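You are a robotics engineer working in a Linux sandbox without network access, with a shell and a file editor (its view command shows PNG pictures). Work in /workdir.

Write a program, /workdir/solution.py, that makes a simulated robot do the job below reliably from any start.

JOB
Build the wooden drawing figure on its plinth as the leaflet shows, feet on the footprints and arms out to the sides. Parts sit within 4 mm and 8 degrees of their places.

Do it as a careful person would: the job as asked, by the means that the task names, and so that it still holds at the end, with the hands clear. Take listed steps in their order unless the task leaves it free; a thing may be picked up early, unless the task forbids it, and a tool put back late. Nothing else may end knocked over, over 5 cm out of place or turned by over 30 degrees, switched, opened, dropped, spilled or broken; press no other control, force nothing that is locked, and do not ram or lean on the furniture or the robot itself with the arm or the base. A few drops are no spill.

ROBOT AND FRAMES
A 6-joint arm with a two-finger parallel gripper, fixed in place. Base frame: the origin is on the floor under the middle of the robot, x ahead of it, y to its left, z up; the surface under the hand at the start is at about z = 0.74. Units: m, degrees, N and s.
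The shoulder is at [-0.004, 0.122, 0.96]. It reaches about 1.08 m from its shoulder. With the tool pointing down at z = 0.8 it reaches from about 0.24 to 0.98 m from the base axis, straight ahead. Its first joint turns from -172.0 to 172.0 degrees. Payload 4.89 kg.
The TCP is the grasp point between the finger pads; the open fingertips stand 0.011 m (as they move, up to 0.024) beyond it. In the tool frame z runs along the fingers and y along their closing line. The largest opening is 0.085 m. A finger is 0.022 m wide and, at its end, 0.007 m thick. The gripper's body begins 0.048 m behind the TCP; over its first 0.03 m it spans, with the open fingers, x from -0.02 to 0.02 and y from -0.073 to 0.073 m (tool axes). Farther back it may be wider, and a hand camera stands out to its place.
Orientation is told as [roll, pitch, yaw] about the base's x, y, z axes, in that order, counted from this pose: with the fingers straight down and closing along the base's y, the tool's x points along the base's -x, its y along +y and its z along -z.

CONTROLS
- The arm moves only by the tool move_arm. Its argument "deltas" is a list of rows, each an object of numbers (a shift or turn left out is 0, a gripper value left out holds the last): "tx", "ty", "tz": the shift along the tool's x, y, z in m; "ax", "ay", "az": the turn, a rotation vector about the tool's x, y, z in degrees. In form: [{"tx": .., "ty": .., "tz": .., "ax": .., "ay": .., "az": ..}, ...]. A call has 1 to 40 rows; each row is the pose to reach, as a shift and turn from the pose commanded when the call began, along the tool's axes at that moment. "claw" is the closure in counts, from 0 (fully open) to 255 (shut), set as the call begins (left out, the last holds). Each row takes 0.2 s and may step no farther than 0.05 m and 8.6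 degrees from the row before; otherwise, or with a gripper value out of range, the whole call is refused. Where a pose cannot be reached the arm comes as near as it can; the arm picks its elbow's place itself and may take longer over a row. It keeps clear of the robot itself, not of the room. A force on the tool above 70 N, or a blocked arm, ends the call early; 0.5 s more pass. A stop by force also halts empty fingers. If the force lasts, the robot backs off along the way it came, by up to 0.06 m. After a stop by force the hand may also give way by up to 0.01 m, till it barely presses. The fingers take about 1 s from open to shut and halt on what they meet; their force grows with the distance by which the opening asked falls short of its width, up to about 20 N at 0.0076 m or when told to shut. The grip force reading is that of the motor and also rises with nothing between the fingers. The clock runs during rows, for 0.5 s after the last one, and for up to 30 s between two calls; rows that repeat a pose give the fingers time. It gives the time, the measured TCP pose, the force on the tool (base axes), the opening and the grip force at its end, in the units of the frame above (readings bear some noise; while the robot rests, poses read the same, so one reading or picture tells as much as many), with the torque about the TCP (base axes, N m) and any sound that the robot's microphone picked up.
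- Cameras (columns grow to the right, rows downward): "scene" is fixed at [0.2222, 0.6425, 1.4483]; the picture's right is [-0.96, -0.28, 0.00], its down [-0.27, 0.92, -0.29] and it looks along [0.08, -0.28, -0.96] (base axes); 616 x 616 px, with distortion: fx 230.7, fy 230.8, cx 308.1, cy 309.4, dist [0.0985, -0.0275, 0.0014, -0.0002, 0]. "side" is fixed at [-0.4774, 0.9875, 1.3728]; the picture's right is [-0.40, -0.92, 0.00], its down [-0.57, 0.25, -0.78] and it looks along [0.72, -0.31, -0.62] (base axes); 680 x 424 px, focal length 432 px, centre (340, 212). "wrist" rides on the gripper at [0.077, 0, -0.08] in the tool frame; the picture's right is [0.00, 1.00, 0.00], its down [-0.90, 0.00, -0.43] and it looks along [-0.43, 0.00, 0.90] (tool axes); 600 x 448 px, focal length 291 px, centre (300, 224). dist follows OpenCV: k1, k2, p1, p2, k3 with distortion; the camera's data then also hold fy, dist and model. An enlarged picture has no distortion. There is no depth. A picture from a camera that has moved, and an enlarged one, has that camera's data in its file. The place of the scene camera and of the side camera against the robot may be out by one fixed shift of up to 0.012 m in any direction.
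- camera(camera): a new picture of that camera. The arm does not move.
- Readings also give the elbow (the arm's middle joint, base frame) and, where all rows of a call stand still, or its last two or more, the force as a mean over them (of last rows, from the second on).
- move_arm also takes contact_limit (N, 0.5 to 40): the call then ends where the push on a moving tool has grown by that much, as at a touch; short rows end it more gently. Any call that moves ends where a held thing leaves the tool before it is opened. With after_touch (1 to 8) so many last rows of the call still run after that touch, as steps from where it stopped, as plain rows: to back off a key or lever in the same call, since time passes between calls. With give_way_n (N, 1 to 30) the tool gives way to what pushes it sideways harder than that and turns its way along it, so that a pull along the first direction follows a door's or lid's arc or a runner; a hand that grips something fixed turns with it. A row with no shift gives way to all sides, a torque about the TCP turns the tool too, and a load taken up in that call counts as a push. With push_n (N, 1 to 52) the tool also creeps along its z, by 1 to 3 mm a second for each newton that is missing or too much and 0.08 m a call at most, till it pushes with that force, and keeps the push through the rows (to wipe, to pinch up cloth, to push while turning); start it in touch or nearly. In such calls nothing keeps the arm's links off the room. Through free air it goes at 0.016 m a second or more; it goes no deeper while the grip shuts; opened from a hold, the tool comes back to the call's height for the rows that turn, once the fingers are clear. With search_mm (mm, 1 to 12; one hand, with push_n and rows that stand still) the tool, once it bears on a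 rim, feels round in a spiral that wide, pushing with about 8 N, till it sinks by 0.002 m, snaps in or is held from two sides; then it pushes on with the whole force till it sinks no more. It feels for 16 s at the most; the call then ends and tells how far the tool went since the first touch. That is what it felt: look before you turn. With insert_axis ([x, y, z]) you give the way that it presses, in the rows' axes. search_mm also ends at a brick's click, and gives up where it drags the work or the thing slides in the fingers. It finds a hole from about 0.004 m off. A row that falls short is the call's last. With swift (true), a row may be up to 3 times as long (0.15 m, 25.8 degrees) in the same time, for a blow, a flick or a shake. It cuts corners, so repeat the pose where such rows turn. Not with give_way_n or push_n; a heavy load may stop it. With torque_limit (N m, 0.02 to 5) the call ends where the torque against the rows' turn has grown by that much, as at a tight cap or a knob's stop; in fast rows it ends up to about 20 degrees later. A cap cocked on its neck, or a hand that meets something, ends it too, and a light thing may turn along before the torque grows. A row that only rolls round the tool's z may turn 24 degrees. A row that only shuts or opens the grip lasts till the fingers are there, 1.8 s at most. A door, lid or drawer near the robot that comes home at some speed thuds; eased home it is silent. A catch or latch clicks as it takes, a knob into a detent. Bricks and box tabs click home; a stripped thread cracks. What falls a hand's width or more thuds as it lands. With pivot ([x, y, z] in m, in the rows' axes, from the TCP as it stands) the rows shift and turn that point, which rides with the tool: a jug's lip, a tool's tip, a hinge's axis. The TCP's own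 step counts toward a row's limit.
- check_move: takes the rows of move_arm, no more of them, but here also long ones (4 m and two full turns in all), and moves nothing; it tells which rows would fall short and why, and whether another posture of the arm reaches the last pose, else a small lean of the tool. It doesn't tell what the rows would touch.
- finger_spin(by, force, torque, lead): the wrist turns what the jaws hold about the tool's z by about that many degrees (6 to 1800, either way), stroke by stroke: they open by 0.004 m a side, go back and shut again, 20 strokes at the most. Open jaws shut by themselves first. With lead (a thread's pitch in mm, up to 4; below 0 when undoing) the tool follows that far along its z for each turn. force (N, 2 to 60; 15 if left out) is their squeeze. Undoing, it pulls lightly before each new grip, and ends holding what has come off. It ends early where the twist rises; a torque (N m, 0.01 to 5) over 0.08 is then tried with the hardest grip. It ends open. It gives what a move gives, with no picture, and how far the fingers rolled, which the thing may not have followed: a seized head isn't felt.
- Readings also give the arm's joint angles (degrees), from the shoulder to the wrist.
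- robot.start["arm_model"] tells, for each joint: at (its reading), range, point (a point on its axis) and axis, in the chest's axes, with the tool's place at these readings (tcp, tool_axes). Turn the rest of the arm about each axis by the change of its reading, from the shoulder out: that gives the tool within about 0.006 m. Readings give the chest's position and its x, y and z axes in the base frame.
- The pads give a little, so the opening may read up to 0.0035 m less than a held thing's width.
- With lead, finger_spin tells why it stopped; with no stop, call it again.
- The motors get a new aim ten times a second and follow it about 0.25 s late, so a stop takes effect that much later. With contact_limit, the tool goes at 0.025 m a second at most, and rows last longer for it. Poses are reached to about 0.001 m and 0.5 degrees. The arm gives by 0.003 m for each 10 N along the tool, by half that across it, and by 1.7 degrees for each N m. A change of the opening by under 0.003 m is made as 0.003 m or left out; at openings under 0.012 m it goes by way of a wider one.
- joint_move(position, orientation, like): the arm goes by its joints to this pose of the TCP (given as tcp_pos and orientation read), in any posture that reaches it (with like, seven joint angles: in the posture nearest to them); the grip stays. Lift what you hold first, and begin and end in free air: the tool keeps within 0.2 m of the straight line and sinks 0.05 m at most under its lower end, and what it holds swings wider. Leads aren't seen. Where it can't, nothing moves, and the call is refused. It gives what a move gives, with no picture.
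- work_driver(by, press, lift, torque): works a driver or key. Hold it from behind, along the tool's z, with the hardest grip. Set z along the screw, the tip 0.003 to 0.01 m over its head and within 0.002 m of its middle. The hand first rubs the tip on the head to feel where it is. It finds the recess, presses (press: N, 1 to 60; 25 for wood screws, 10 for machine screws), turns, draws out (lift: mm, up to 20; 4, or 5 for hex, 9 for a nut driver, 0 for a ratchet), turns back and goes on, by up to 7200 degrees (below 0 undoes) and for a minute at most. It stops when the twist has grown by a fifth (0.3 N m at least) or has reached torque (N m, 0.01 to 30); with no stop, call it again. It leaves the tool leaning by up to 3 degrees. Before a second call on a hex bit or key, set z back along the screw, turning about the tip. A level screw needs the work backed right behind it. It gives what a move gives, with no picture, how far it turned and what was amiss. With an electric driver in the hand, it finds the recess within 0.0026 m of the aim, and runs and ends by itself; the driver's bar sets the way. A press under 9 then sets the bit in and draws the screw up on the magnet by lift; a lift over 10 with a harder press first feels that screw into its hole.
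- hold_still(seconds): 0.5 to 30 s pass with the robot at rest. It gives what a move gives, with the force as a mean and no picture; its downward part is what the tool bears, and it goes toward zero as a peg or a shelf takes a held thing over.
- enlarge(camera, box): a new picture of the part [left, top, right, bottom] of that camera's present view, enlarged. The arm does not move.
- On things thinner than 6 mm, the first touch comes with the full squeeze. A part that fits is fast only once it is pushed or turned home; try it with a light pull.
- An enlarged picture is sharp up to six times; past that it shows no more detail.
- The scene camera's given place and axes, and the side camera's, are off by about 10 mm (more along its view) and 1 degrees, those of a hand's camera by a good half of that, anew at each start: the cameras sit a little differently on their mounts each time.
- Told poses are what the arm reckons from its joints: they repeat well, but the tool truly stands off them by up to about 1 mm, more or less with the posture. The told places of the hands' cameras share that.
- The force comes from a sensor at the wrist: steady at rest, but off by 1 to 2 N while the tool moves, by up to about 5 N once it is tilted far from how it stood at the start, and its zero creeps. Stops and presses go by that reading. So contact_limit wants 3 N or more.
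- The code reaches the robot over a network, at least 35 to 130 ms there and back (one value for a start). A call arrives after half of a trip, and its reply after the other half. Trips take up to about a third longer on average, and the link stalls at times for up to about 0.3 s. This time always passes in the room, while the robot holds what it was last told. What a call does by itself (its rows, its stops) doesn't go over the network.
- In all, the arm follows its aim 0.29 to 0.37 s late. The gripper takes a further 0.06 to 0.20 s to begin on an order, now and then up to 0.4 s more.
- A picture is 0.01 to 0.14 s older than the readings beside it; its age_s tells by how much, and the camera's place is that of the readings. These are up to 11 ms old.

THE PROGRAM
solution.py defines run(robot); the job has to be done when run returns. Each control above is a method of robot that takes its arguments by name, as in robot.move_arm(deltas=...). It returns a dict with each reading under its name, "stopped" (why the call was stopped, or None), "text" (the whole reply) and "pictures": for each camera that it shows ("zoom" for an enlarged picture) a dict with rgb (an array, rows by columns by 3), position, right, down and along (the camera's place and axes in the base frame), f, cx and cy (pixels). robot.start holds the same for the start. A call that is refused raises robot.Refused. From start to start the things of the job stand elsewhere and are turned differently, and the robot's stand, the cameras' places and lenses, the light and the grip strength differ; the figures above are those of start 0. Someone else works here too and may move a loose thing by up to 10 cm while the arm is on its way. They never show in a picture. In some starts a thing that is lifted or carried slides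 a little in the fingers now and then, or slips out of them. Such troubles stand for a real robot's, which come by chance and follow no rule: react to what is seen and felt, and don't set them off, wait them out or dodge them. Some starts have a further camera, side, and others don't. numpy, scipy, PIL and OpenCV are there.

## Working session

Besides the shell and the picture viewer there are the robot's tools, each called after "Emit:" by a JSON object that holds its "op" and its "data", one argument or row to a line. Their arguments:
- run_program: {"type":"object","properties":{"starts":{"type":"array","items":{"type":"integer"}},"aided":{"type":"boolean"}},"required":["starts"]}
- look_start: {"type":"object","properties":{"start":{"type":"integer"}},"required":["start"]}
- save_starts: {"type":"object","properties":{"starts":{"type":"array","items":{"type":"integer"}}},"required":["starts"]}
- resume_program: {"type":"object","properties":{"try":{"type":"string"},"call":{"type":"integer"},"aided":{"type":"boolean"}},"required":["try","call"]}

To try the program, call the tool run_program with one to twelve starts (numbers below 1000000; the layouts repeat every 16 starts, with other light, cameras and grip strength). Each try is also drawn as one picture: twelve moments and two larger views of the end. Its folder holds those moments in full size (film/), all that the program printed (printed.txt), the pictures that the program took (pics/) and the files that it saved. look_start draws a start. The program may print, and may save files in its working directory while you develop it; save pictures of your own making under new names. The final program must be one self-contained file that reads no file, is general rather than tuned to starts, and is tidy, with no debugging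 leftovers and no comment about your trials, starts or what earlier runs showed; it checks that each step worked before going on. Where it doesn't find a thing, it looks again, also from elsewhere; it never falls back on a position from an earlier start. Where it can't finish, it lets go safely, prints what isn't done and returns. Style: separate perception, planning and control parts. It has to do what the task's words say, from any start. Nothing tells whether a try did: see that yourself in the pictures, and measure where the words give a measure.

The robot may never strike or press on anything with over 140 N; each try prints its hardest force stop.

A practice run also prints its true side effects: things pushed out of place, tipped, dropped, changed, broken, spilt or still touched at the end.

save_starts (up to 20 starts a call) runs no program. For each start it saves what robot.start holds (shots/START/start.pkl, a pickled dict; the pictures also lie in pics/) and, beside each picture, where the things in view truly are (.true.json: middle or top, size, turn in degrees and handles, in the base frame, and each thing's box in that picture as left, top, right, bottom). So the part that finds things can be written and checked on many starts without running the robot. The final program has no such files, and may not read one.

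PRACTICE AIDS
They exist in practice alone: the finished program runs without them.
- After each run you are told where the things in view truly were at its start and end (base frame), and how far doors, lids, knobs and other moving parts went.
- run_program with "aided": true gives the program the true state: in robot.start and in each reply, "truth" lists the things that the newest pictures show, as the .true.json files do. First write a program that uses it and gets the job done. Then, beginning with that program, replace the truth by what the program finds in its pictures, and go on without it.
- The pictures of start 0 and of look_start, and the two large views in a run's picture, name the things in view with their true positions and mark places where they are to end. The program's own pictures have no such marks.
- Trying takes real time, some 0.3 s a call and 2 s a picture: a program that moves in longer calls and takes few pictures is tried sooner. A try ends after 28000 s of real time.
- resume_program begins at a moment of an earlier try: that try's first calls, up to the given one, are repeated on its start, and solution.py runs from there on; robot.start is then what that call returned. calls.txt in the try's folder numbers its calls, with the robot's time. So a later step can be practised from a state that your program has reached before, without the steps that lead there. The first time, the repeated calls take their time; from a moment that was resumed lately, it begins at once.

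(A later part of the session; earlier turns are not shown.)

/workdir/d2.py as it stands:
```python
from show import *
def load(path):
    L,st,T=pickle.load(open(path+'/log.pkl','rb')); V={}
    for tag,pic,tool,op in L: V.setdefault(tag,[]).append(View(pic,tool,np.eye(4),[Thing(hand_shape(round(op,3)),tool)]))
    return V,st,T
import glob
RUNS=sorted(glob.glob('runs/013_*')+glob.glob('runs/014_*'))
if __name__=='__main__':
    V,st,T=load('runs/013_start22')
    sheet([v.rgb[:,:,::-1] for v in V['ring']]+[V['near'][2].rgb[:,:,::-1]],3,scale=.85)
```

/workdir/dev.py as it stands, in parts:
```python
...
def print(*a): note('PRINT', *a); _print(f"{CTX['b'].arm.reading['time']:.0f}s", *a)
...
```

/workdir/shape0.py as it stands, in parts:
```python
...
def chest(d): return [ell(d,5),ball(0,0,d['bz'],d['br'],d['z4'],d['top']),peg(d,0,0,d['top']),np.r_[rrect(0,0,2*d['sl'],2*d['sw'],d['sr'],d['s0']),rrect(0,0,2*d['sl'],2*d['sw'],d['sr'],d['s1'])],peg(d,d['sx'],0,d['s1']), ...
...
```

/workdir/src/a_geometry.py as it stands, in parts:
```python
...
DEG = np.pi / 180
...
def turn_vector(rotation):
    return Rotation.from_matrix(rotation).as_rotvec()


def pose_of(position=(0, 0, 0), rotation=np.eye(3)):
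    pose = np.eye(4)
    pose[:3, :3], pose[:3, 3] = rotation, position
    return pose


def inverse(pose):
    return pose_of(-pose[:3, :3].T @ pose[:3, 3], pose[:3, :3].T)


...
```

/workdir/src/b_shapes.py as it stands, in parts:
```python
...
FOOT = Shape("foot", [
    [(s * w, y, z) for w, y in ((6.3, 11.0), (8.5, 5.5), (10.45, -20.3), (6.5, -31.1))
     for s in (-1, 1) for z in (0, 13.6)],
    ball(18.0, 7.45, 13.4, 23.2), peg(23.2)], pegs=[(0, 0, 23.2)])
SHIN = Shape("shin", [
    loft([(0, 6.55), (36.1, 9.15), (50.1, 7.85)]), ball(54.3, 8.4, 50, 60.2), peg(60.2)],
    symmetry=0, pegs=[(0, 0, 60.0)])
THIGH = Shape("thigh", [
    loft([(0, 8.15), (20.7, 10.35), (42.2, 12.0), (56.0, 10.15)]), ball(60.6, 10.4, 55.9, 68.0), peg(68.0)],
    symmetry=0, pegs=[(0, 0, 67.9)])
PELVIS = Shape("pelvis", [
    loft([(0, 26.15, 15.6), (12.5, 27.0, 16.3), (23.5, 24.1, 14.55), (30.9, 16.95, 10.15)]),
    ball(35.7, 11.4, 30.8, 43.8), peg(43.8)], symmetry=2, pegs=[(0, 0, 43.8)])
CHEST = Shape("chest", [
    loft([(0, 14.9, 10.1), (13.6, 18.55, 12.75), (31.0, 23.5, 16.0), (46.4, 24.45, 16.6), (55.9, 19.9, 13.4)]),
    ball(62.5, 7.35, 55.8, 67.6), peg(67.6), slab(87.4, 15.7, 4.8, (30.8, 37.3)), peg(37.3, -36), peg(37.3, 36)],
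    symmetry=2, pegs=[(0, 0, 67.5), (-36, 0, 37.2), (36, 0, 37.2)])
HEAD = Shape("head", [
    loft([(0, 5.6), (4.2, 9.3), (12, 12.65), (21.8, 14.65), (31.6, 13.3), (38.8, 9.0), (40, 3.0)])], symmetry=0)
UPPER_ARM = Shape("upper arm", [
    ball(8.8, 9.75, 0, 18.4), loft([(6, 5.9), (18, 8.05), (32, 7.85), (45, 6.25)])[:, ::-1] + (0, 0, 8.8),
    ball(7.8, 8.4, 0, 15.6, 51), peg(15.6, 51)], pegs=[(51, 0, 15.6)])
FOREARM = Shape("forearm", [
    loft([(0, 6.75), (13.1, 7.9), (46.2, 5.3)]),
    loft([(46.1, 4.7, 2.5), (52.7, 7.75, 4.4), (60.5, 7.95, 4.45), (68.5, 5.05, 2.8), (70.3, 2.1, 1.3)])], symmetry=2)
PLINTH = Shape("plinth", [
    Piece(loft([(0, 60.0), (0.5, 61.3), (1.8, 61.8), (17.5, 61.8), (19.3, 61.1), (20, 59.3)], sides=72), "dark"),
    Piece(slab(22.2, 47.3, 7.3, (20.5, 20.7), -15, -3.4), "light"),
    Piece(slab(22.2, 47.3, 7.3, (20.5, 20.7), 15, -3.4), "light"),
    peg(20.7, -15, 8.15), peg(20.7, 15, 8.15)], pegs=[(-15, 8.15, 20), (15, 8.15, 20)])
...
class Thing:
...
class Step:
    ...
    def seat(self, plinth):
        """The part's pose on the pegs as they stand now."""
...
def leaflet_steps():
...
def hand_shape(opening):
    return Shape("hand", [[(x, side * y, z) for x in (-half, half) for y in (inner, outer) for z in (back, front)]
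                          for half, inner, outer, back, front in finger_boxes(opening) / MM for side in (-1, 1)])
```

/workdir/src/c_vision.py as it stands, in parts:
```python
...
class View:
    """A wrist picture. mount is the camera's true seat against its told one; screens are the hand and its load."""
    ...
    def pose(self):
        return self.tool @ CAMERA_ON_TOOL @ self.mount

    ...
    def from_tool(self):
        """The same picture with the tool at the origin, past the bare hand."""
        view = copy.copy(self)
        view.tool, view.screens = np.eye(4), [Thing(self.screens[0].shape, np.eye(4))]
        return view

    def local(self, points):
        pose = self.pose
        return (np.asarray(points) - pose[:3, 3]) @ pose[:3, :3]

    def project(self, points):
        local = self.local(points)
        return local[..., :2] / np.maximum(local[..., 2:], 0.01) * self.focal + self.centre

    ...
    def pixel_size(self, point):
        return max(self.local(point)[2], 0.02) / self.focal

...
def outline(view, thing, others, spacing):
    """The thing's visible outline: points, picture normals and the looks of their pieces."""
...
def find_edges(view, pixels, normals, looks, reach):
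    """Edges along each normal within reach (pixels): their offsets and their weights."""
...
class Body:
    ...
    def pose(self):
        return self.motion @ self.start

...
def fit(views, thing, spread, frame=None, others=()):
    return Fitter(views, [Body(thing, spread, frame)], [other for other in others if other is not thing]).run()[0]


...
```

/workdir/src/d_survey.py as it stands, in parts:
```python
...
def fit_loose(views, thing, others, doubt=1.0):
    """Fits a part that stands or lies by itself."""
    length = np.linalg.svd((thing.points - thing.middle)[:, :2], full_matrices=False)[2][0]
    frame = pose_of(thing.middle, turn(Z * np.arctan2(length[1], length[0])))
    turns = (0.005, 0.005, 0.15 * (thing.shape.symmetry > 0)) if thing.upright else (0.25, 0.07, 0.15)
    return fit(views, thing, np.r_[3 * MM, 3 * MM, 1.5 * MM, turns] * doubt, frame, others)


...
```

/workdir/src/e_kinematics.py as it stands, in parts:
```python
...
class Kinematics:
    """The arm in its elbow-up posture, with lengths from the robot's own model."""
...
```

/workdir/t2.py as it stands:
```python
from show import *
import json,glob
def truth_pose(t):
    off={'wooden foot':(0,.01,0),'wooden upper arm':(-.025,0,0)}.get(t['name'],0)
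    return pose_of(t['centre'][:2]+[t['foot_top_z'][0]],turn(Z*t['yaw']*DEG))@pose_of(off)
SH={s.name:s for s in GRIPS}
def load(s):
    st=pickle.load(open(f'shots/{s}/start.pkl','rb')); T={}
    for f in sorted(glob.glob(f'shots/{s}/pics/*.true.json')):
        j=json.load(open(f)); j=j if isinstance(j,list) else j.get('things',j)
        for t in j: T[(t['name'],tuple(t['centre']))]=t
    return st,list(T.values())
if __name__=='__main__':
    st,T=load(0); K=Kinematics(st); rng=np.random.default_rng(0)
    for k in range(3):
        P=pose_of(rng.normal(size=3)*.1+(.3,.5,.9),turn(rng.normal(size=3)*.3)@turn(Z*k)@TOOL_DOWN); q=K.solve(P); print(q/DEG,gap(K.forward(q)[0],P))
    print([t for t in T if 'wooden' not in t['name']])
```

View /workdir/runs/014_start6/film.png

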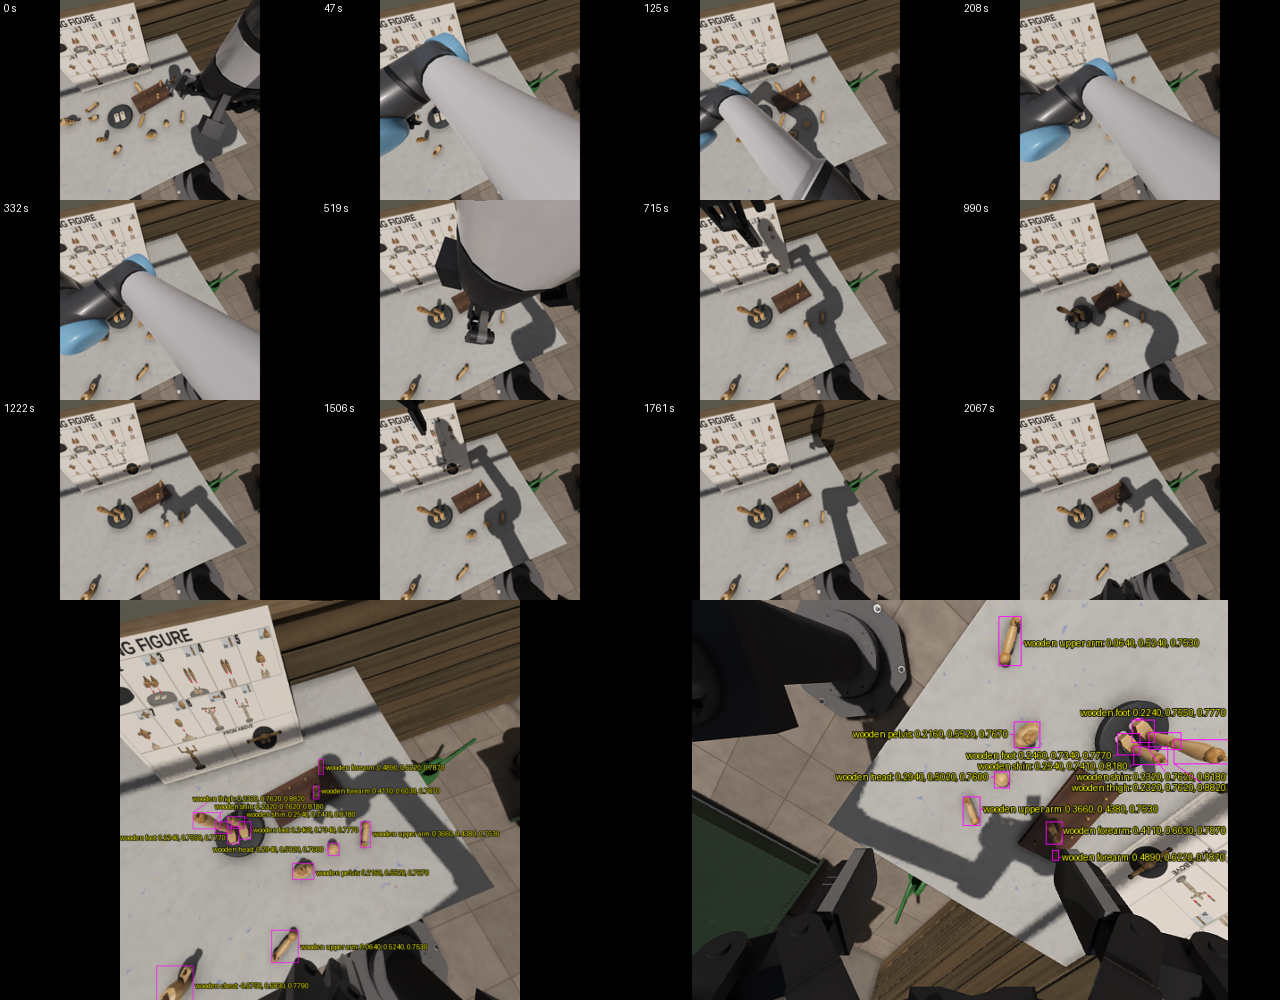

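```bash
cd /workdir; grep -n "" runs/014_start6/notes.txt | sed -n 1,135p | cut -c1-210; ls runs/014_start6; head -5 runs/014_start6/calls.txt
```

```text
1:[30|18] calib [-3.39 -0.97 -6.79] rv [ 0.06  0.32 -0.21] plinth [236.67 745.87 737.23] rv [ -0.    -0.   -45.07] 0.8
2:[47|23] calib [-3.67  0.55 -7.94] rv [ 0.1   0.35 -0.23] plinth [236.65 745.86 739.29] rv [ -0.     0.   -45.01] 0.8
3:[92|64] ident [23, 31, 53] [0.22 0.55] pelvis:0.77 head~:0.25 foot~:0.22
4:[92|64] ident [24, 39, 51] [0.11 0.96] chest:0.62 pelvis:0.23 thigh:0.18
5:[92|64] ident [32, 40, 54] [0.43 0.74] thigh~:0.61 shin~:0.25 foot:0.22
6:[92|64] ident [28, 44, 60] [0.29 0.5 ] head:0.74 foot~:0.21
7:[92|64] ident [33, 45, 55] [0.17 0.87] foot:0.71 head~:0.21 shin~:0.14
8:[92|64] ident [25, 34, 61] [0.09 0.67] foot:0.69 head~:0.21 shin~:0.16
9:[92|64] ident [35, 46, 56] [0.26 0.63] shin~:0.81 forearm~:0.28 upper arm~:0.25
10:[92|64] ident [36, 47, 57] [0.22 0.91] upper arm:0.73 shin~:0.31 forearm~:0.25
11:[92|64] ident [29, 37] [0.13 1.22] chest~:0.23 pelvis~:0.23
12:[92|64] ident [26, 38, 48] [0.11 0.75] thigh:0.63 foot~:0.22 forearm:0.22
13:[92|64] ident [30, 49, 62] [0.37 0.44] upper arm:0.68 shin~:0.27 forearm~:0.24
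14:[92|64] ident [27, 41, 58] [0.55 0.56] shin:0.71 forearm:0.29 foot~:0.16
15:[92|64] ident [42, 52, 63] [0.49 0.62] forearm:0.65 shin:0.21 foot~:0.12
16:[92|64] ident [43, 50, 59] [0.41 0.6 ] forearm:0.61 shin:0.21 foot~:0.13
17:[92|64] found ['pelvis', 'chest', 'thigh~', 'head', 'foot', 'foot', 'shin~', 'upper arm', 'thigh', 'upper arm', 'shin', 'forearm', 'forearm']
18:[92|64] found []
19:[92|64] ===== stage chest [0.11 0.96 0.77] cost 2.00 lean 20 -> 19 w 0.0332 to [-0.08  0.68  0.74]
20:[119|66]   locate [64, 65] chest [1.63 0.04 1.22] [-0.   -0.06 -0.06] 0.84 0.86
21:[122|67]   locate [64, 65, 66] chest [-0.02  0.01  0.03] [ 0.1  -0.07  0.  ] 0.83 0.86
22:[127|67]   grip True 0.0326 0.0332 F [-0.26 -0.32  0.26]
23:[135|68]   held [67] tight [ 0.16 -0.56  0.24] [-0.07  0.42  0.11] perp 0.41 0.77 226 True
24:[135|68]   held [67] loose [ 0.39 -0.53  0.39] [-0.15  1.16  0.08] perp 0.97 0.76 223 True
25:[140|68]   STOP stopped in row 11: the force on the tool changed by as much as was asked; the commanded pose now lies on the row's line, as far along as the tool got [] [-77.9 683.3 790.2] [ 0.4 -0.2  0.6]
26:[140|68]   release F [ 0.4 -0.2  0.6]
27:[144|68] ===== stage upper arm [0.22 0.91 0.75] cost 3.76 lean 10 -> 9 w 0.0692 to [0.09 0.52 0.74]
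28:[151|70]   locate [68, 69] upper arm [-0.43  1.35  1.17] [0.01 0.17 0.08] 0.92 0.92
29:[153|72]   locate [68, 69, 71] upper arm [0.13 0.14 0.41] [-0.04  0.09 -0.1 ] 0.81 0.88
30:[158|72]   grip True 0.0697 0.0692 F [-0.21  0.06  1.23]
31:[165|73]   held [72] tight [0.08 0.38 0.34] [-0.06 -0.03 -0.15] perp 0.21 0.75 155 True
32:[165|73]   held [72] loose [-0.52  0.62  1.21] [-0.    0.11  0.21] perp 0.33 0.73 151 True
33:[170|73]   STOP stopped in row 10: the force on the tool changed by as much as was asked; the commanded pose now lies on the row's line, as far along as the tool got [] [ 64.1 525.2 761.4] [-0.1 -0.3  0.7]
34:[170|73]   release F [-0.1 -0.3  0.7]
35:[174|73] ===== right foot [0.09 0.67 0.75] cost 0.41 lean 0 -> 0 w 0.042100000000000005 to [0.23 0.76 0.76]
36:[181|75]   locate [73, 74] foot [ 0.32 -0.63  0.87] [-0.11  0.09  0.35] 0.96 0.97
37:[183|77]   locate [73, 74, 76] foot [ 0.01  0.02 -0.02] [ 0.05  0.06 -0.05] 0.97 0.97
38:[189|77]   grip True 0.0422 0.0421 F [-0.17 -0.18  0.46]
39:[198|79]   held [77, 78] tight [-0.14  0.21  0.22] [-0.64 -0.12 -0.79] perp 0.05 0.78 228 True
40:[198|79]   held [77, 78] loose [-0.92  0.38  1.22] [-0.65 -0.17 -0.78] perp -0.02 0.85 248 True
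41:[198|79]   fig [77, 78] plinth state [-0.3   0.15  0.67] off [0. 0. 0.] rv [0. 0. 0.] 0.87 1219
42:[204|79]   release F [-0.11  0.21  0.64]
43:[212|81]   fig [79, 80] right foot state [-0.49  0.37  0.58] off [-0.61 -0.08  0.58] rv [ 0.    0.01 -0.35] 0.95 302
44:[212|81] ===== left foot [0.17 0.87 0.75] cost 0.44 lean 0 -> 0 w 0.042100000000000005 to [0.25 0.74 0.76]
45:[224|83]   locate [81, 82] foot [ 0.58 -0.11  1.65] [ 0.07  0.07 -0.05] 0.97 0.98
46:[226|85]   locate [81, 82, 84] foot [-0.05 -0.04 -0.14] [-0.06  0.02 -0.1 ] 0.95 0.97
47:[231|85]   grip True 0.0422 0.0421 F [-0.1  -0.02  0.02]
48:[240|87]   held [85, 86] tight [-0.41  0.46 -0.26] [-1.08 -0.15  1.47] perp -0.18 0.51 148 False
49:[240|87]   held [85, 86] loose [-3.66  0.07  2.86] [-0.37 -5.4   0.27] perp -1.98 0.63 195 False
50:[240|87] PRINT The left foot has slid in the fingers.
51:[250|88]   held [87] tight [-0.   -0.09  0.15] [ 0.44  0.08 -0.37] perp 0.01 0.97 150 True
52:[250|88]   held [87] loose [-0.51 -0.08  0.62] [ 0.21  1.08 -0.32] perp 0.13 0.98 148 True
53:[256|88]   STOP stopped in row 11: the force on the tool changed by as much as was asked; the commanded pose now lies on the row's line, as far along as the tool got [] [545.2 404.1 767.1] [0.3 0.  1.1]
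54:[256|88]   release F [0.3 0.  1.1]
55:[260|88] ===== left foot [0.54 0.4  0.75] cost 0.43 lean 0 -> 0 w 0.042100000000000005 to [0.25 0.74 0.76]
56:[264|90]   locate [88, 89] foot [0.08 1.   1.33] [0.11 0.03 0.06] 0.96 0.96
57:[266|92]   locate [88, 89, 91] foot [-0.05 -0.02  0.03] [-0.02  0.05 -0.07] 0.96 0.99
58:[271|92]   grip True 0.0422 0.0421 F [ 0.02 -0.08  0.09]
59:[286|94]   held [92, 93] tight [-0.66 -0.03  0.07] [ 0.35 -0.36  0.52] perp -0.51 0.68 195 True
60:[286|94]   held [92, 93] loose [-2.17  0.    1.99] [-0.19  0.32  0.16] perp -0.52 0.89 260 True
61:[286|94]   fig [92, 93] plinth state [ 0.42 -0.38 -0.36] off [0. 0. 0.] rv [0. 0. 0.] 0.91 1011
62:[292|94]   release F [-0.31 -0.71  2.15]
63:[300|96]   fig [94, 95] left foot state [ 0.35 -0.4   1.12] off [ 0.53 -0.03  1.12] rv [ 0.02 -0.07  0.8 ] 0.96 384
64:[300|96] ===== right shin [0.55 0.56 0.77] cost 0.01 lean 0 -> 0 w 0.0183 to [0.23 0.76 0.78]
65:[306|98]   locate [96, 97] shin [-1.09 -0.54  2.42] [ 0.02  0.25 -0.  ] 0.92 0.9
66:[308|100]   locate [96, 97, 99] shin [ 0.03 -0.03  0.08] [-0.04 -0.11  0.  ] 0.93 0.95
67:[314|100]   grip True 0.0177 0.0183 F [-0.38  0.04  0.47]
68:[324|102]   held [100, 101] tight [-0.06 -0.74  0.28] [-0.66 -0.39 -0.  ] perp -0.13 0.79 229 True
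69:[324|102]   held [100, 101] loose [0.85 0.56 9.53] [ 0.95 -9.63  0.  ] perp -0.09 0.59 170 True
70:[324|102]   fig [100, 101] right foot state [ 0.28 -0.08  1.3 ] off [-0.93 -0.01  1.3 ] rv [ 0.02  0.01 -0.02] 0.86 352
71:[331|102]   release F [-0.56 -0.11  0.72]
72:[338|104]   fig [102, 103] right shin state [-0.14 -0.08 -0.15] off [-0.96 -0.17  1.15] rv [   0.03    0.04 -135.  ] 0.99 317
73:[338|104] ===== stage shin [0.26 0.63 0.75] cost 4.31 lean 20 -> 65 w 0.0183 to [0.56 0.44 0.74]
74:[343|106]   locate [104, 105] shin [0.37 0.15 1.5 ] [-2.17  0.54 -0.19] 0.98 0.98
75:[345|108]   locate [104, 105, 107] shin [ 0.01 -0.02  0.06] [-7.43  0.05 -0.52] 0.98 1.0
76:[351|108]   grip True 0.018 0.0183 F [-0.53 -1.1   0.67]
77:[359|109]   held [108] tight [-0.19  0.03 -0.11] [-0.86  0.34 -0.  ] perp -0.01 0.93 137 True
78:[359|109]   held [108] loose [-0.02  0.02 -0.42] [-0.91  0.61 -0.  ] perp 0.06 0.94 138 True
79:[364|109]   STOP stopped in row 8: the force on the tool changed by as much as was asked; the commanded pose now lies on the row's line, as far along as the tool got [] [572.7 426.8 780.7] [-1.8 -1.6  1.6]
80:[364|109]   release F [-1.8 -1.6  1.6]
81:[368|109] ===== left shin [0.56 0.44 0.77] cost 0.01 lean 0 -> 0 w 0.0183 to [0.25 0.74 0.78]
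82:[377|111]   locate [109, 110] shin [0.04 0.14 1.34] [-0.06 -0.03  0.  ] 0.94 0.95
83:[379|113]   locate [109, 110, 112] shin [0.04 0.06 0.02] [ 0.04 -0.02  0.  ] 0.95 0.99
84:[384|113]   grip True 0.0173 0.0183 F [-0.87 -0.51  0.31]
85:[395|115]   held [113, 114] tight [-0.16  0.03  0.14] [-0.29 -0.36 -0.  ] perp -0.27 0.76 220 True
86:[395|115]   held [113, 114] loose [0.52 1.06 9.93] [ 1.34 -9.65  0.  ] perp -0.25 0.57 163 True
87:[395|115]   fig [113, 114] left foot state [0.06 0.19 1.33] off [0.44 0.15 1.33] rv [ 0.03 -0.11  0.81] 0.72 295
88:[402|115]   release F [-1.04  0.08  0.12]
89:[410|117]   fig [115, 116] left shin state [ 0.33  0.22 -0.36] off [0.47 0.52 0.97] rv [   0.09    0.02 -150.  ] 1.0 321
90:[410|117] ===== right thigh [0.11 0.75 0.78] cost 0.01 lean 0 -> 0 w 0.024 to [0.23 0.76 0.84]
91:[419|119]   locate [117, 118] thigh [0.56 0.41 0.92] [ 0.03 -0.2  -0.  ] 0.96 0.96
92:[422|121]   locate [117, 118, 120] thigh [-0.01 -0.01 -0.05] [-0.01  0.02  0.  ] 0.97 0.99
93:[427|121]   grip True 0.0235 0.024 F [-0.71 -0.39  0.43]
94:[436|123]   held [121, 122] tight [-0.18 -0.12 -0.09] [-0.17 -0.08  0.  ] perp -0.25 0.8 326 True
95:[436|123]   held [121, 122] loose [ 1.25 -0.81 10.76] [ -0.87 -10.26  -0.  ] perp -0.38 0.52 179 True
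96:[436|123]   fig [121, 122] right shin state [ 0.2   0.09 -0.24] off [-0.88  0.03  1.07] rv [  -0.02    0.08 -135.  ] 0.74 221
97:[442|123]   release F [-0.68 -0.14  0.64]
98:[450|125]   fig [123, 124] right thigh state [-0.16  0.27  0.28] off [-1.15  0.05  1.34] rv [ 0.04 -0.04 30.  ] 0.98 398
99:[450|125] ===== stage thigh [0.43 0.74 0.75] cost 3.47 lean 0 -> 0 w 0.024 to [0.61 0.44 0.75]
100:[456|127]   locate [125, 126] thigh [-0.93  0.6   1.13] [14.77 -0.48  0.86] 0.91 0.94
101:[458|129]   locate [125, 126, 128] thigh [-0.02 -0.13  0.14] [-8.04  0.02 -0.53] 0.81 0.87
102:[464|129]   grip True 0.0235 0.024 F [-0.3  -0.03  1.18]
103:[472|130]   held [129] tight [ 0.18 -0.24  0.19] [-0.68  0.08  0.  ] perp 0.22 0.79 113 True
104:[472|130]   held [129] loose [ 0.35 -0.24 -0.06] [-0.91  0.65  0.  ] perp 0.17 0.8 114 True
105:[476|130]   STOP stopped in row 10: the force on the tool changed by as much as was asked; the commanded pose now lies on the row's line, as far along as the tool got [] [577.4 465.3 766.7] [0.2 0.  1.2]
106:[476|130]   release F [0.2 0.  1.2]
107:[481|130] ===== stage thigh [0.58 0.46 0.75] cost 3.85 lean 20 -> 65 w 0.024 to [0.58 0.42 0.74]
108:[489|132]   locate [130, 131] thigh [0.85 2.74 1.42] [-11.61  -0.36  -0.34] 0.95 0.99
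109:[492|134]   locate [130, 131, 133] thigh [0.   0.03 0.11] [-1.75 -0.04 -0.15] 0.96 0.98
110:[497|134]   grip True 0.0231 0.024 F [-0.87 -0.63  0.96]
111:[504|134]   STOP stopped in row 20: the held thing left the tool; the commanded pose is now the measured one [] [575.4 411.4 818.8] [-1.02 -0.39 -1.18]
112:[504|134] PRINT Trouble: the thigh slipped out of the fingers.
113:[504|134] REVIEW [0.58 0.41 0.82]
114:[508|134]   STOP None ['heard: thud'] [ 575.5  411.3 1149.4] [-0.29 -0.72  0.87]
115:[528|139]   fig [136, 137, 138] left shin state [-0.67  0.26 -0.88] off [-0.19  0.23  0.45] rv [  -0.09   -0.31 -150.  ] 0.76 349
116:[528|139]   fig [136, 137, 138] right thigh state [ 0.15 -0.26 -0.48] off [-0.85 -0.02  0.59] rv [ 0.02 -0.01 30.  ] 0.9 538
117:[528|139] search [0.24 0.75 0.74]
118:[551|146] found []
119:[551|146] search [0.58 0.41 0.82]
120:[582|153] found []
121:[582|153] search [0.6  0.58 0.74]
122:[610|160] found []
123:[610|160] search [0.34 0.36 0.74]
124:[628|163] PRINT Trouble: the arm was stopped on its way (None).
125:[628|163] REVIEW [0.58 0.41 0.82]
126:[647|168]   fig [165, 166, 167] left shin state [ 0.14 -0.25 -1.19] off [0.08 0.16 0.14] rv [   0.     -0.35 -150.  ] 0.72 347
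127:[647|168]   fig [165, 166, 167] right thigh state [ 0.09 -0.17 -0.61] off [-0.66 -0.08  0.46] rv [-0.07 -0.01 30.  ] 0.84 504
128:[647|168] search [0.24 0.75 0.74]
129:[670|175] found []
130:[670|175] search [0.58 0.41 0.82]
131:[700|182] found []
132:[700|182] search [0.6  0.58 0.74]
133:[729|189] found []
134:[729|189] search [0.34 0.36 0.74]
135:[747|192] PRINT Trouble: the arm was stopped on its way (None).
calls.txt
film
film.png
log.pkl
notes.txt
pics
printed.txt
solution.py
1 2.2 s move_arm
2 3.5 s move_arm
3 6.1 s move_arm
4 6.1 s enlarge
5 6.2 s enlarge
```

```bash
cd /workdir; ls -la --time-style=full-iso runs/014_start7/ runs/014_start6 | grep -E "solution|notes|film.png"; cat show.py | head -60; sed -n 1,40p d3.py
```

```text
-rw-r--r--  1 agent agent  1152143 1970-01-01 00:00:00.000000000 +0000 film.png
-rw-r--r--  1 agent agent    17820 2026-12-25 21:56:20.993945031 +0000 notes.txt
-rw-r--r--  1 agent agent   105032 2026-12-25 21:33:11.900473534 +0000 solution.py
-rw-r--r--  1 agent agent  1116194 1970-01-01 00:00:00.000000000 +0000 film.png
-rw-r--r--  1 agent agent    12231 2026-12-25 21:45:05.958974299 +0000 notes.txt
-rw-r--r--  1 agent agent   105032 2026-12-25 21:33:12.750251692 +0000 solution.py
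from solution import *
import pickle,time
np.set_printoptions(precision=2, suppress=True, linewidth=170)
def overlay(v,things,others=(),gamma=1,label=''):
    im=(255*(v.rgb[:,:,::-1]/255.)**gamma).astype(np.uint8).copy()
    for t in things:
        sc=v.pixel_size(t.pose[:3,3])
        pts,nr,lk=outline(v,t,list(things)+list(others),max(4,.0007/sc))
        if not len(pts): continue
        off,w=find_edges(v,v.project(pts),nr,lk,max(3,.0008/sc))
        met=np.max(w*(np.abs(off)*sc<max(.0003,sc)),1)
        for u,m in zip(v.project(pts),met):
            cv2.circle(im,tuple(np.round(u).astype(int).tolist()),1,(0,255,0) if m>.2 else (0,200,255) if m>.08 else (0,0,255),-1)
    if label: cv2.putText(im,label,(5,25),0,.7,(255,0,255),2)
    return im
def sheet(ims,cols,path='v/a.png',scale=1):
    ims=list(ims)
    while len(ims)%cols: ims.append(ims[0]*0)
    im=np.vstack([np.hstack(ims[i:i+cols]) for i in range(0,len(ims),cols)])
    cv2.imwrite(path,cv2.resize(im,None,fx=scale,fy=scale,interpolation=cv2.INTER_AREA))
def ps(P): return f'{P[:3,3]*1000} rv {turn_vector(P[:3,:3])/DEG}'
from d2 import *
import t2,os
def prep(r):
    V,st,T=load(r)
    if not os.path.exists(r+'/cal.pkl'):
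        b=fit_plinth(V['findz'][-1:],plinth_places(V['find'][-1],.74)[0])
        w=table_white(V['ring'],b.pose)
        for v in sum(V.values(),[]): v.white=w; v.blurred={}
        m0,b0=calibrate(V['ringz'],Thing(PLINTH,b.pose)); t0=time.time()
        m,b=calibrate(V['ringz']+V['near'],Thing(PLINTH,b0.pose))
        print(r,np.exp(w)-8,'\n ring',ps(m0),ps(b0.pose),round(b0.support,2),'\n all ',ps(m),ps(b.pose),round(b.support,2),round(time.time()-t0,1),[t['centre'] for t in T if 'plinth' in t['name']])
        pickle.dump((w,m,b.pose),open(r+'/cal.pkl','wb'))
    w,m,P=pickle.load(open(r+'/cal.pkl','rb'))
    for v in sum(V.values(),[]): v.white=w; v.mount=m; v.blurred={}
    return V,st,T,P
if __name__=='__main__':
    ims=[]
    for r in RUNS:
        V,st,T,P=prep(r)
        v=V['ring'][3]; t=v.tones(.7)
        ims+=[v.rgb[:300,:,::-1]]+[cv2.applyColorMap(np.clip(x[:300]*255,0,255).astype(np.uint8),cv2.COLORMAP_JET) for x in (t[...,1]/.6,t[...,2]/.6)]
    sheet(ims,3,scale=.8)
```

```bash
cd /workdir; cat > L.py <<'EOF'
import sys, types, pickle, time, glob
src = ''.join(open(f).read() for f in sorted(glob.glob('/workdir/src/*.py')))
exec(compile(src, 'sol', 'exec'), globals())
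np.set_printoptions(precision=2, suppress=True, linewidth=170)
SH = {s.name: s for s in (FOOT, SHIN, THIGH, PELVIS, CHEST, HEAD, UPPER_ARM, FOREARM, PLINTH)}
class Log:
    def __init__(s, r):
        s.L, s.start, s.misc = pickle.load(open(glob.glob(f'/workdir/runs/{r}/log.pkl')[0], 'rb'))
        s.kin = Kinematics(s.start)
    def view(s, i, mount=None):
        tag, pic, tool, m, white, opening, load, things = s.L[i]
        pic = dict(pic, rgb=cv2.imdecode(pic['jpg'], 1))
        sc = [Thing(hand_shape(round(opening, 3)), tool)] + ([Thing(SH[load[0]], tool @ load[1])] if load else [])
        v = View(pic, tool, m if mount is None else mount, sc); v.white = white; v.index = i
        return v
    def load(s, i): l = s.L[i][6]; return l and Thing(SH[l[0]], l[1])
    def things(s, i): return [Thing(SH[n], p) for n, p in s.L[i][7]]
    def tags(s): return [(i, l[0]) for i, l in enumerate(s.L)]
def overlay(v,things,others=(),gamma=1,label=''):
    im=(255*(v.rgb[:,:,::-1]/255.)**gamma).astype(np.uint8).copy()
    for t in things:
        sc=v.pixel_size(t.pose[:3,3])
        pts,nr,lk=outline(v,t,list(things)+list(others),max(4,.0007/sc))
        if not len(pts): continue
        off,w=find_edges(v,v.project(pts),nr,lk,max(3,.0008/sc))
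        met=np.max(w*(np.abs(off)*sc<max(.0003,sc)),1)
        for u,m in zip(v.project(pts),met):
            cv2.circle(im,tuple(np.round(u).astype(int).tolist()),1,(0,255,0) if m>.2 else (0,200,255) if m>.08 else (0,0,255),-1)
    if label: cv2.putText(im,str(label),(5,25),0,.7,(255,0,255),2)
    return im
def sheet(ims,cols,path='v/a.png',scale=1):
    ims=[cv2.resize(i,ims[0].shape[1::-1]) for i in ims]
    while len(ims)%cols: ims.append(ims[0]*0)
    im=np.vstack([np.hstack(ims[i:i+cols]) for i in range(0,len(ims),cols)])
    cv2.imwrite(path,cv2.resize(im,None,fx=scale,fy=scale,interpolation=cv2.INTER_AREA))
def ps(P): return f'{P[:3,3]*1000} rv {turn_vector(P[:3,:3])/DEG}'
EOF
cat > q.py <<'EOF'
from L import *
ims=[]
for r,ids in (('014_start6',(85,86,87,92)),('014_start7',(73,74))):
    g=Log(r)
    for i in ids:
        v=g.view(i).from_tool(); ims.append(overlay(v,[g.load(i)],label=i)); print(v.rgb.shape, v.focal)
sheet(ims,3,scale=.75)
EOF
python3 q.py
```

```text
(448, 600, 3) 389.8
(448, 600, 3) 575.1
(448, 600, 3) 1376.9
(448, 600, 3) 389.5
(448, 600, 3) 359.5
(448, 600, 3) 524.6
```

View /workdir/v/a.png

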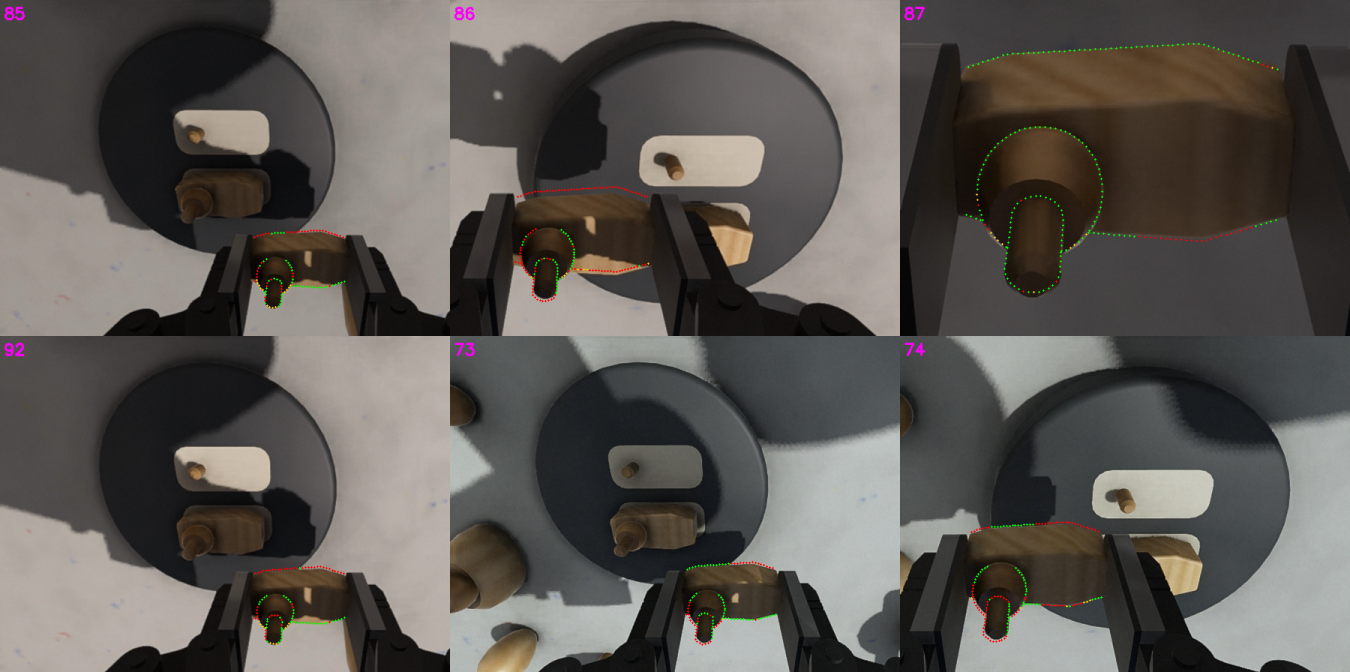

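```bash
cd /workdir; cat > q.py <<'EOF'
from L import *
ims=[]
g=Log('014_start7')
for i in (65,66,73,74,75,76):
    v=g.view(i); T=g.things(i); fig=[t for t in T if np.linalg.norm(t.pose[:2,3]-T[0].pose[:2,3])<.05]
    ims.append(overlay(v,fig,label=i)); print(i,ps(v.tool),ps(T[0].pose))
    b=fit([v],T[0],[.002,.002,.0001,0,0,.02],others=fig); print('   ',b.state[:3]*1000,b.state[3:]/DEG,b.support)
sheet(ims,3,scale=.75)
EOF
python3 q.py
```

```text
65 [250.2 644.4 820.1] rv [ 69.02 166.22  -0.35] [201.86 639.6  741.37] rv [ -0.   -0.  -45.2]
    [-0.    0.17  0.02] [ 0.   -0.    0.02] 0.9004191124914851
66 [193.7 588.5 820.6] rv [ 69.02 166.22  -0.35] [201.86 639.6  741.37] rv [ -0.   -0.  -45.2]
    [0.18 0.15 0.1 ] [-0.    0.   -0.06] 0.9808673469387754
73 [151.2 631.2 821. ] rv [-166.04   69.12   -0.27] [201.95 639.77 741.56] rv [  0.01   0.01 -45.24]
    [-0.15 -0.71 -0.08] [-0.    0.    0.05] 0.9365477980656799
74 [242.9 659.3 821.5] rv [-166.04   69.12   -0.27] [201.95 639.77 741.56] rv [  0.01   0.01 -45.24]
    [-0.49 -0.08  0.02] [-0.   -0.   -0.18] 0.845812950995706
75 [150.3 630.5 821.9] rv [165.71 -67.97   0.1 ] [201.69 639.39 741.5 ] rv [ -0.02  -0.   -45.58]
    [-0.09 -0.05 -0.07] [-0.    0.    0.45] 0.9350789763091657
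76 [242.2 659.8 821.3] rv [165.71 -67.97   0.1 ] [201.69 639.39 741.5 ] rv [ -0.02  -0.   -45.58]
    [-0.13  0.12  0.01] [-0.   -0.    0.16] 0.8247855196591297
```

View /workdir/v/a.png

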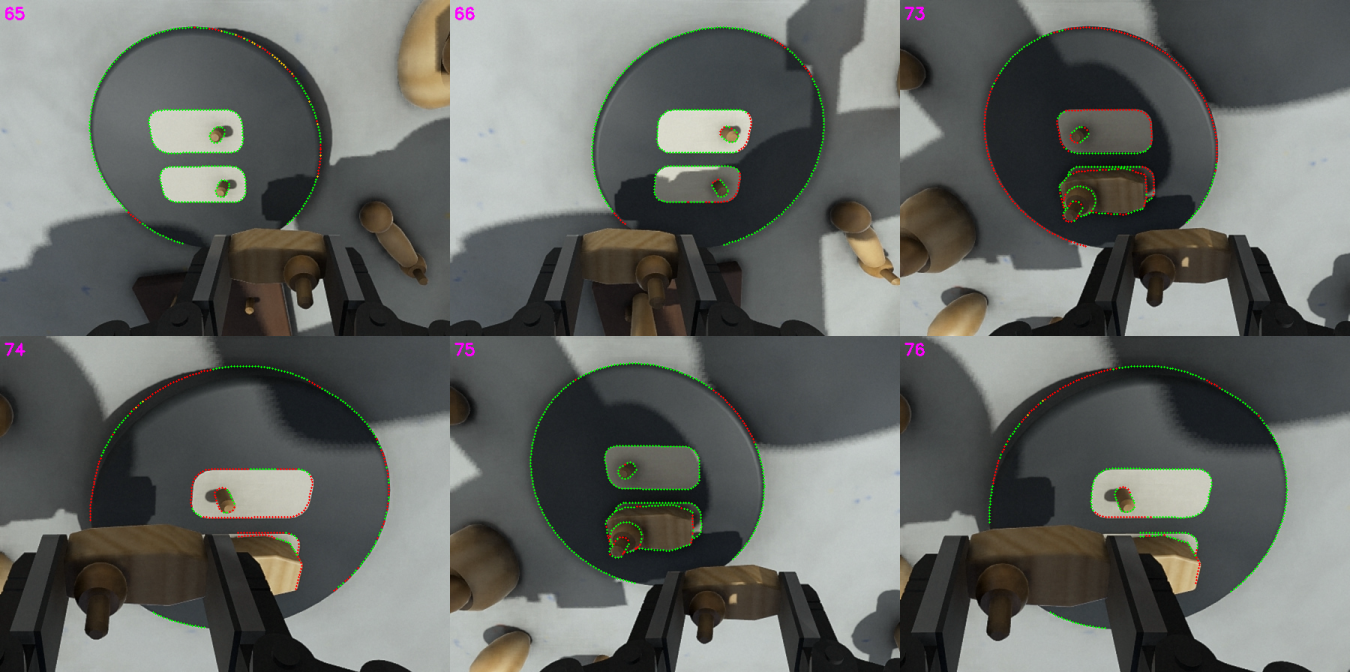

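```bash
cd /workdir; cat > q.py <<'EOF'
from L import *
ims=[]
for r,sets in (('014_start7',((62,63,64),(69,70,72))),('014_start6',((73,74,76),(88,89,91)))):
  g=Log(r)
  for ids in sets:
    T=g.things(ids[-1]); V=[g.view(i) for i in ids]
    t=min([t for t in T if t.shape is FOOT],key=lambda t:np.linalg.norm(V[-1].project(t.middle)-(300,224)))
    b=fit_loose(V,t,[]); t.pose=b.pose; print(r,ids,ps(t.pose),b.support)
    for v in V:
        b=fit([v],t,[.003,.003,.003,.002,.002,.03]); loc=v.local(t.middle)
        print('   ',v.index,'d cam',v.pose[:3,:3].T@b.state[:3]*1000,'range',round(np.linalg.norm(loc),3),round(b.support,2), 'tool',ps(v.tool))
        if r[-1]=='7': ims.append(overlay(v,[t],label=v.index))
sheet(ims,3,scale=.75)
EOF
python3 q.py
```

```text
014_start7 (62, 63, 64) [ 88.93 597.16 742.31] rv [ 0.18  0.24 54.39] 0.8972627444261588
    62 d cam [ 0.04 -0.21  0.32] range 0.151 0.95 tool [ 90.5 652.2 816.3] rv [  82.24 -160.02    0.42]
    63 d cam [ 0.04 -0.    0.04] range 0.152 0.96 tool [155.8 605.  816.1] rv [  82.24 -160.02    0.42]
    64 d cam [-0.09  0.33  1.33] range 0.163 1.0 tool [ 97.7 591.5 816.3] rv [  82.12 -160.13   -0.14]
014_start7 (69, 70, 72) [ -1.76 771.28 742.05] rv [-0.09  0.39 -1.07] 0.8740702339144877
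    69 d cam [-0.08 -0.09 -0.16] range 0.151 0.93 tool [-47.6 723.6 816. ] rv [179.9   -0.94  -0.47]
    70 d cam [0.32 0.3  0.07] range 0.151 0.97 tool [-46.9 802.9 816. ] rv [179.9   -0.94  -0.47]
    72 d cam [-0.04 -0.03  0.95] range 0.164 1.0 tool [ -1.7 761.3 816.9] rv [179.9   -1.1   -0.47]
014_start6 (73, 74, 76) [ 81.92 673.64 740.54] rv [ 0.04  0.19 80.77] 0.9643431761818155
    73 d cam [-0.07 -0.07  0.15] range 0.161 0.97 tool [ 59.1 723.4 814.5] rv [-116.38  137.23   -0.12]
    74 d cam [ 0.17 -0.08  0.35] range 0.162 0.97 tool [138.6 710.7 814.3] rv [-116.21  137.27   -0.02]
    76 d cam [0.02 0.08 0.99] range 0.173 0.99 tool [ 91.8 672.  814.7] rv [-116.81  136.77   -0.02]
014_start6 (88, 89, 91) [535.77 407.97 740.66] rv [ 0.11 -0.03 59.97] 0.9697358666683483
    88 d cam [-0.01 -0.09  0.14] range 0.16 0.98 tool [556.  343.4 813.6] rv [155.93  89.85   0.21]
    89 d cam [ 0.17 -0.06  0.34] range 0.161 0.98 tool [486.9 383.4 813.6] rv [155.85  89.98   0.21]
    91 d cam [-0.07  0.07  1.08] range 0.173 1.0 tool [544.3 403.6 814.5] rv [155.93  89.85   0.21]
```

View /workdir/v/a.png

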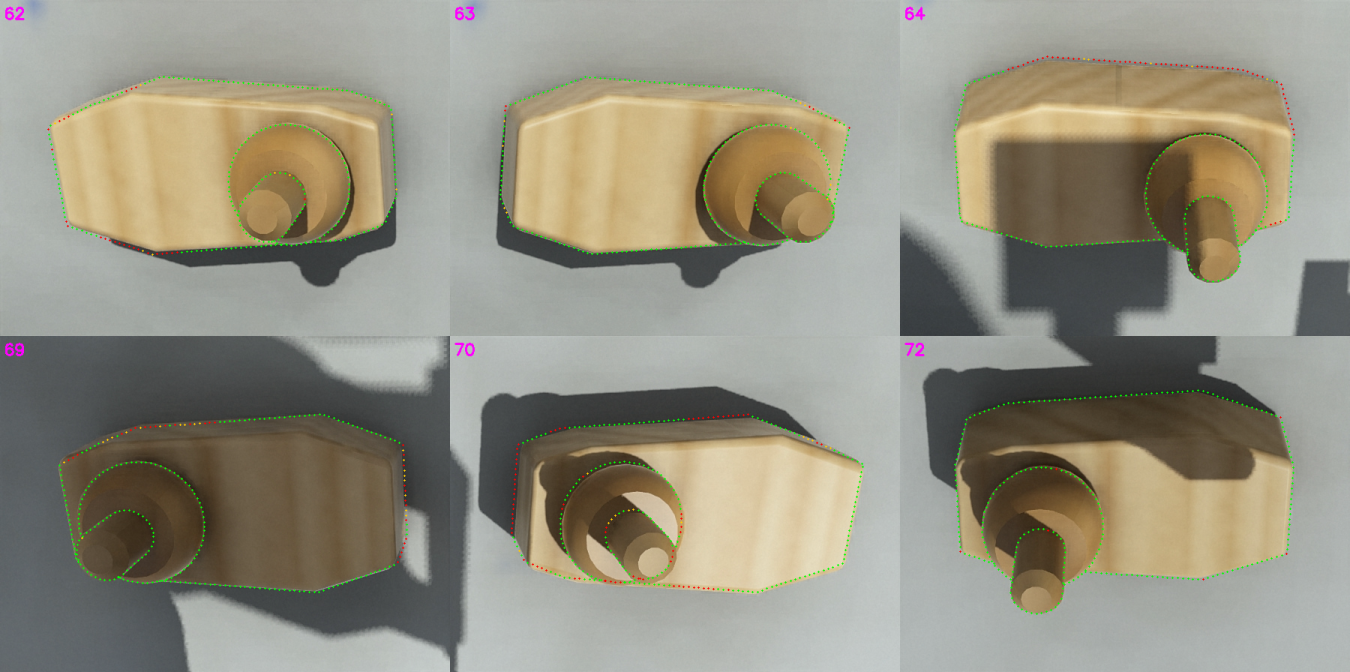

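```bash
cd /workdir; cat > q.py <<'EOF'
from L import *
g=Log('014_start6')
for i in (67,72,77,78,85,86,87,92,93,108,129):
    v=g.view(i).from_tool(); l=g.load(i)
    b=fit([v],l,[.002,.001,.002,.02,.02,.02],pose_of(Z*.015))
    print(i,l.shape.name,round(v.focal),'load',ps(l.pose),'\n      fit',ps(b.pose),b.state[:3]*1000,b.state[3:]/DEG,round(b.support,2),b.doubt[:3]*1000)
EOF
python3 q.py
```

```text
67 chest 540 load [15.63  0.52 47.32] rv [  -0.06 -159.87   -0.05] 
      fit [16.53  0.08 47.43] rv [   0.05 -158.85    0.16] [ 0.33 -0.54  0.4 ] [-0.14  1.01  0.1 ] 0.75 [0.25 0.08 0.27]
72 upper arm 852 load [  5.63 -24.99  20.1 ] rv [-121.86 -122.36   10.67] 
      fit [  5.37 -24.46  20.98] rv [-121.75 -122.42   10.73] [-0.3   0.52  0.89] [0.01 0.06 0.08] 0.76 [0.26 0.12 0.36]
77 foot 390 load [ 0.07 10.04 24.44] rv [   0.37 -179.8     0.36] 
      fit [-0.87 10.34 25.65] rv [ -0.32 179.96  -0.85] [-0.91  0.25  1.26] [-0.31 -0.24 -0.03] 0.82 [0.5  0.2  0.65]
78 foot 391 load [ 0.07 10.04 24.44] rv [   0.37 -179.8     0.36] 
      fit [-0.56 10.35 25.36] rv [  -0.84 -179.67    0.44] [-0.79  0.31  0.92] [-0.06  0.12 -0.77] 0.78 [0.51 0.19 0.65]
85 foot 390 load [ -0.37 -10.05  24.32] rv [179.96   0.07   0.01] 
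      fit [ -2.28 -10.26  26.43] rv [-179.97   -0.37    0.68] [-2.02 -0.2   2.13] [0.06 0.44 0.19] 0.79 [0.52 0.2  0.67]
86 foot 575 load [ -0.37 -10.05  24.32] rv [179.96   0.07   0.01] 
      fit [-4.43 -9.87 27.19] rv [179.35   0.26   2.01] [-3.88  0.08  2.77] [-0.6  -1.28  0.12] 0.78 [0.43 0.16 0.55]
87 foot 1377 load [-4.86 -9.93 27.17] rv [179.39   0.49   8.47] 
      fit [ -5.23 -10.01  27.8 ] rv [179.64   0.02   7.78] [-0.41 -0.06  0.63] [ 0.23  0.45 -0.3 ] 0.96 [0.43 0.12 0.51]
92 foot 390 load [ -0.16 -10.18  24.71] rv [-179.82    0.11   -0.02] 
      fit [ -2.45 -10.32  26.96] rv [-179.75    0.01    0.46] [-2.34 -0.14  2.26] [0.07 0.31 0.06] 0.8 [0.52 0.2  0.67]
93 foot 574 load [ -0.16 -10.18  24.71] rv [-179.82    0.11   -0.02] 
      fit [ -1.76 -10.16  25.9 ] rv [-179.88   -0.06   -0.35] [-1.58  0.01  1.17] [-0.06 -0.21  0.11] 0.9 [0.4  0.16 0.52]
108 shin 1001 load [-29.27  -0.23  33.88] rv [-149.91    1.81  -98.03] 
      fit [-29.31   0.12  33.98] rv [-150.59    2.14  -97.6 ] [-0.19  0.11 -0.14] [-0.17  0.47 -0.35] 0.96 [0.47 0.14 0.66]
129 thigh 634 load [41.4   0.12 17.14] rv [ 97.87 -51.85 -90.5 ] 
      fit [41.73  0.12 16.84] rv [ 97.48 -51.26 -90.58] [ 0.32 -0.27  0.04] [-0.03  0.48  0.38] 0.81 [0.26 0.08 0.41]
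```

```bash
cd /workdir; cat > q.py <<'EOF'
from L import *
g=Log('014_start7')
for i,j in ((73,73),(75,75),(77,None)):
    P=g.things(i)[0].pose; st=leaflet_steps(); st[0].thing=Thing(PLINTH,P)
    print(i,'seat',ps(st[2].seat(P)))
    if j: print('  load',ps(g.load(j).pose),'tool',ps(st[2].seat(P)@inverse(g.load(j).pose)))
print([ps(t.pose) for t in g.things(79)[:3]])
EOF
python3 q.py; sed -n '/^1[0-9][0-9] /p' runs/014_start7/calls.txt | sed -n 25,60p | tr '\n' ';'
```

```text
73 seat [218.3  634.86 761.55] rv [  0.01   0.01 -45.24]
  load [  0.1  -10.13  24.5 ] rv [-179.99   -0.04   -0.1 ] tool [211.02 627.81 786.05] rv [166.15 -69.18   0.07]
75 seat [218.02 634.39 761.5 ] rv [ -0.02  -0.   -45.58]
  load [ -0.16 -10.23  24.96] rv [-179.44   -1.5    -0.58] tool [211.01 627.29 786.56] rv [165.9  -68.09   0.2 ]
77 seat [217.92 634.52 761.45] rv [ -0.04  -0.03 -45.28]
['[201.58 639.43 741.45] rv [ -0.04  -0.03 -45.28]', '[197.26 656.44 762.29] rv [  0.07   0.04 -45.67]', '[217.67 634.24 762.2 ] rv [ -0.03  -0.05 -44.26]']
124 180.9 s move_arm;125 182.8 s move_arm;126 184.6 s move_arm;127 186.8 s move_arm;128 188.8 s move_arm;129 189.0 s enlarge;130 191.2 s move_arm;131 191.3 s enlarge;132 193.2 s move_arm;133 195.1 s move_arm;134 197.7 s move_arm;135 199.5 s move_arm;136 201.9 s move_arm;137 203.8 s move_arm;138 203.9 s enlarge;139 205.7 s move_arm;140 205.9 s enlarge;141 212.9 s move_arm;142 213.1 s enlarge;143 214.9 s move_arm;144 215.0 s enlarge;145 217.4 s move_arm;146 217.6 s enlarge;147 217.7 s enlarge;148 221.1 s move_arm;149 223.1 s move_arm;150 225.5 s move_arm;151 227.6 s move_arm;152 227.7 s enlarge;153 229.5 s move_arm;154 229.7 s enlarge;155 231.7 s move_arm;156 233.6 s move_arm;157 236.2 s move_arm;158 238.4 s move_arm;159 240.6 s move_arm;
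```

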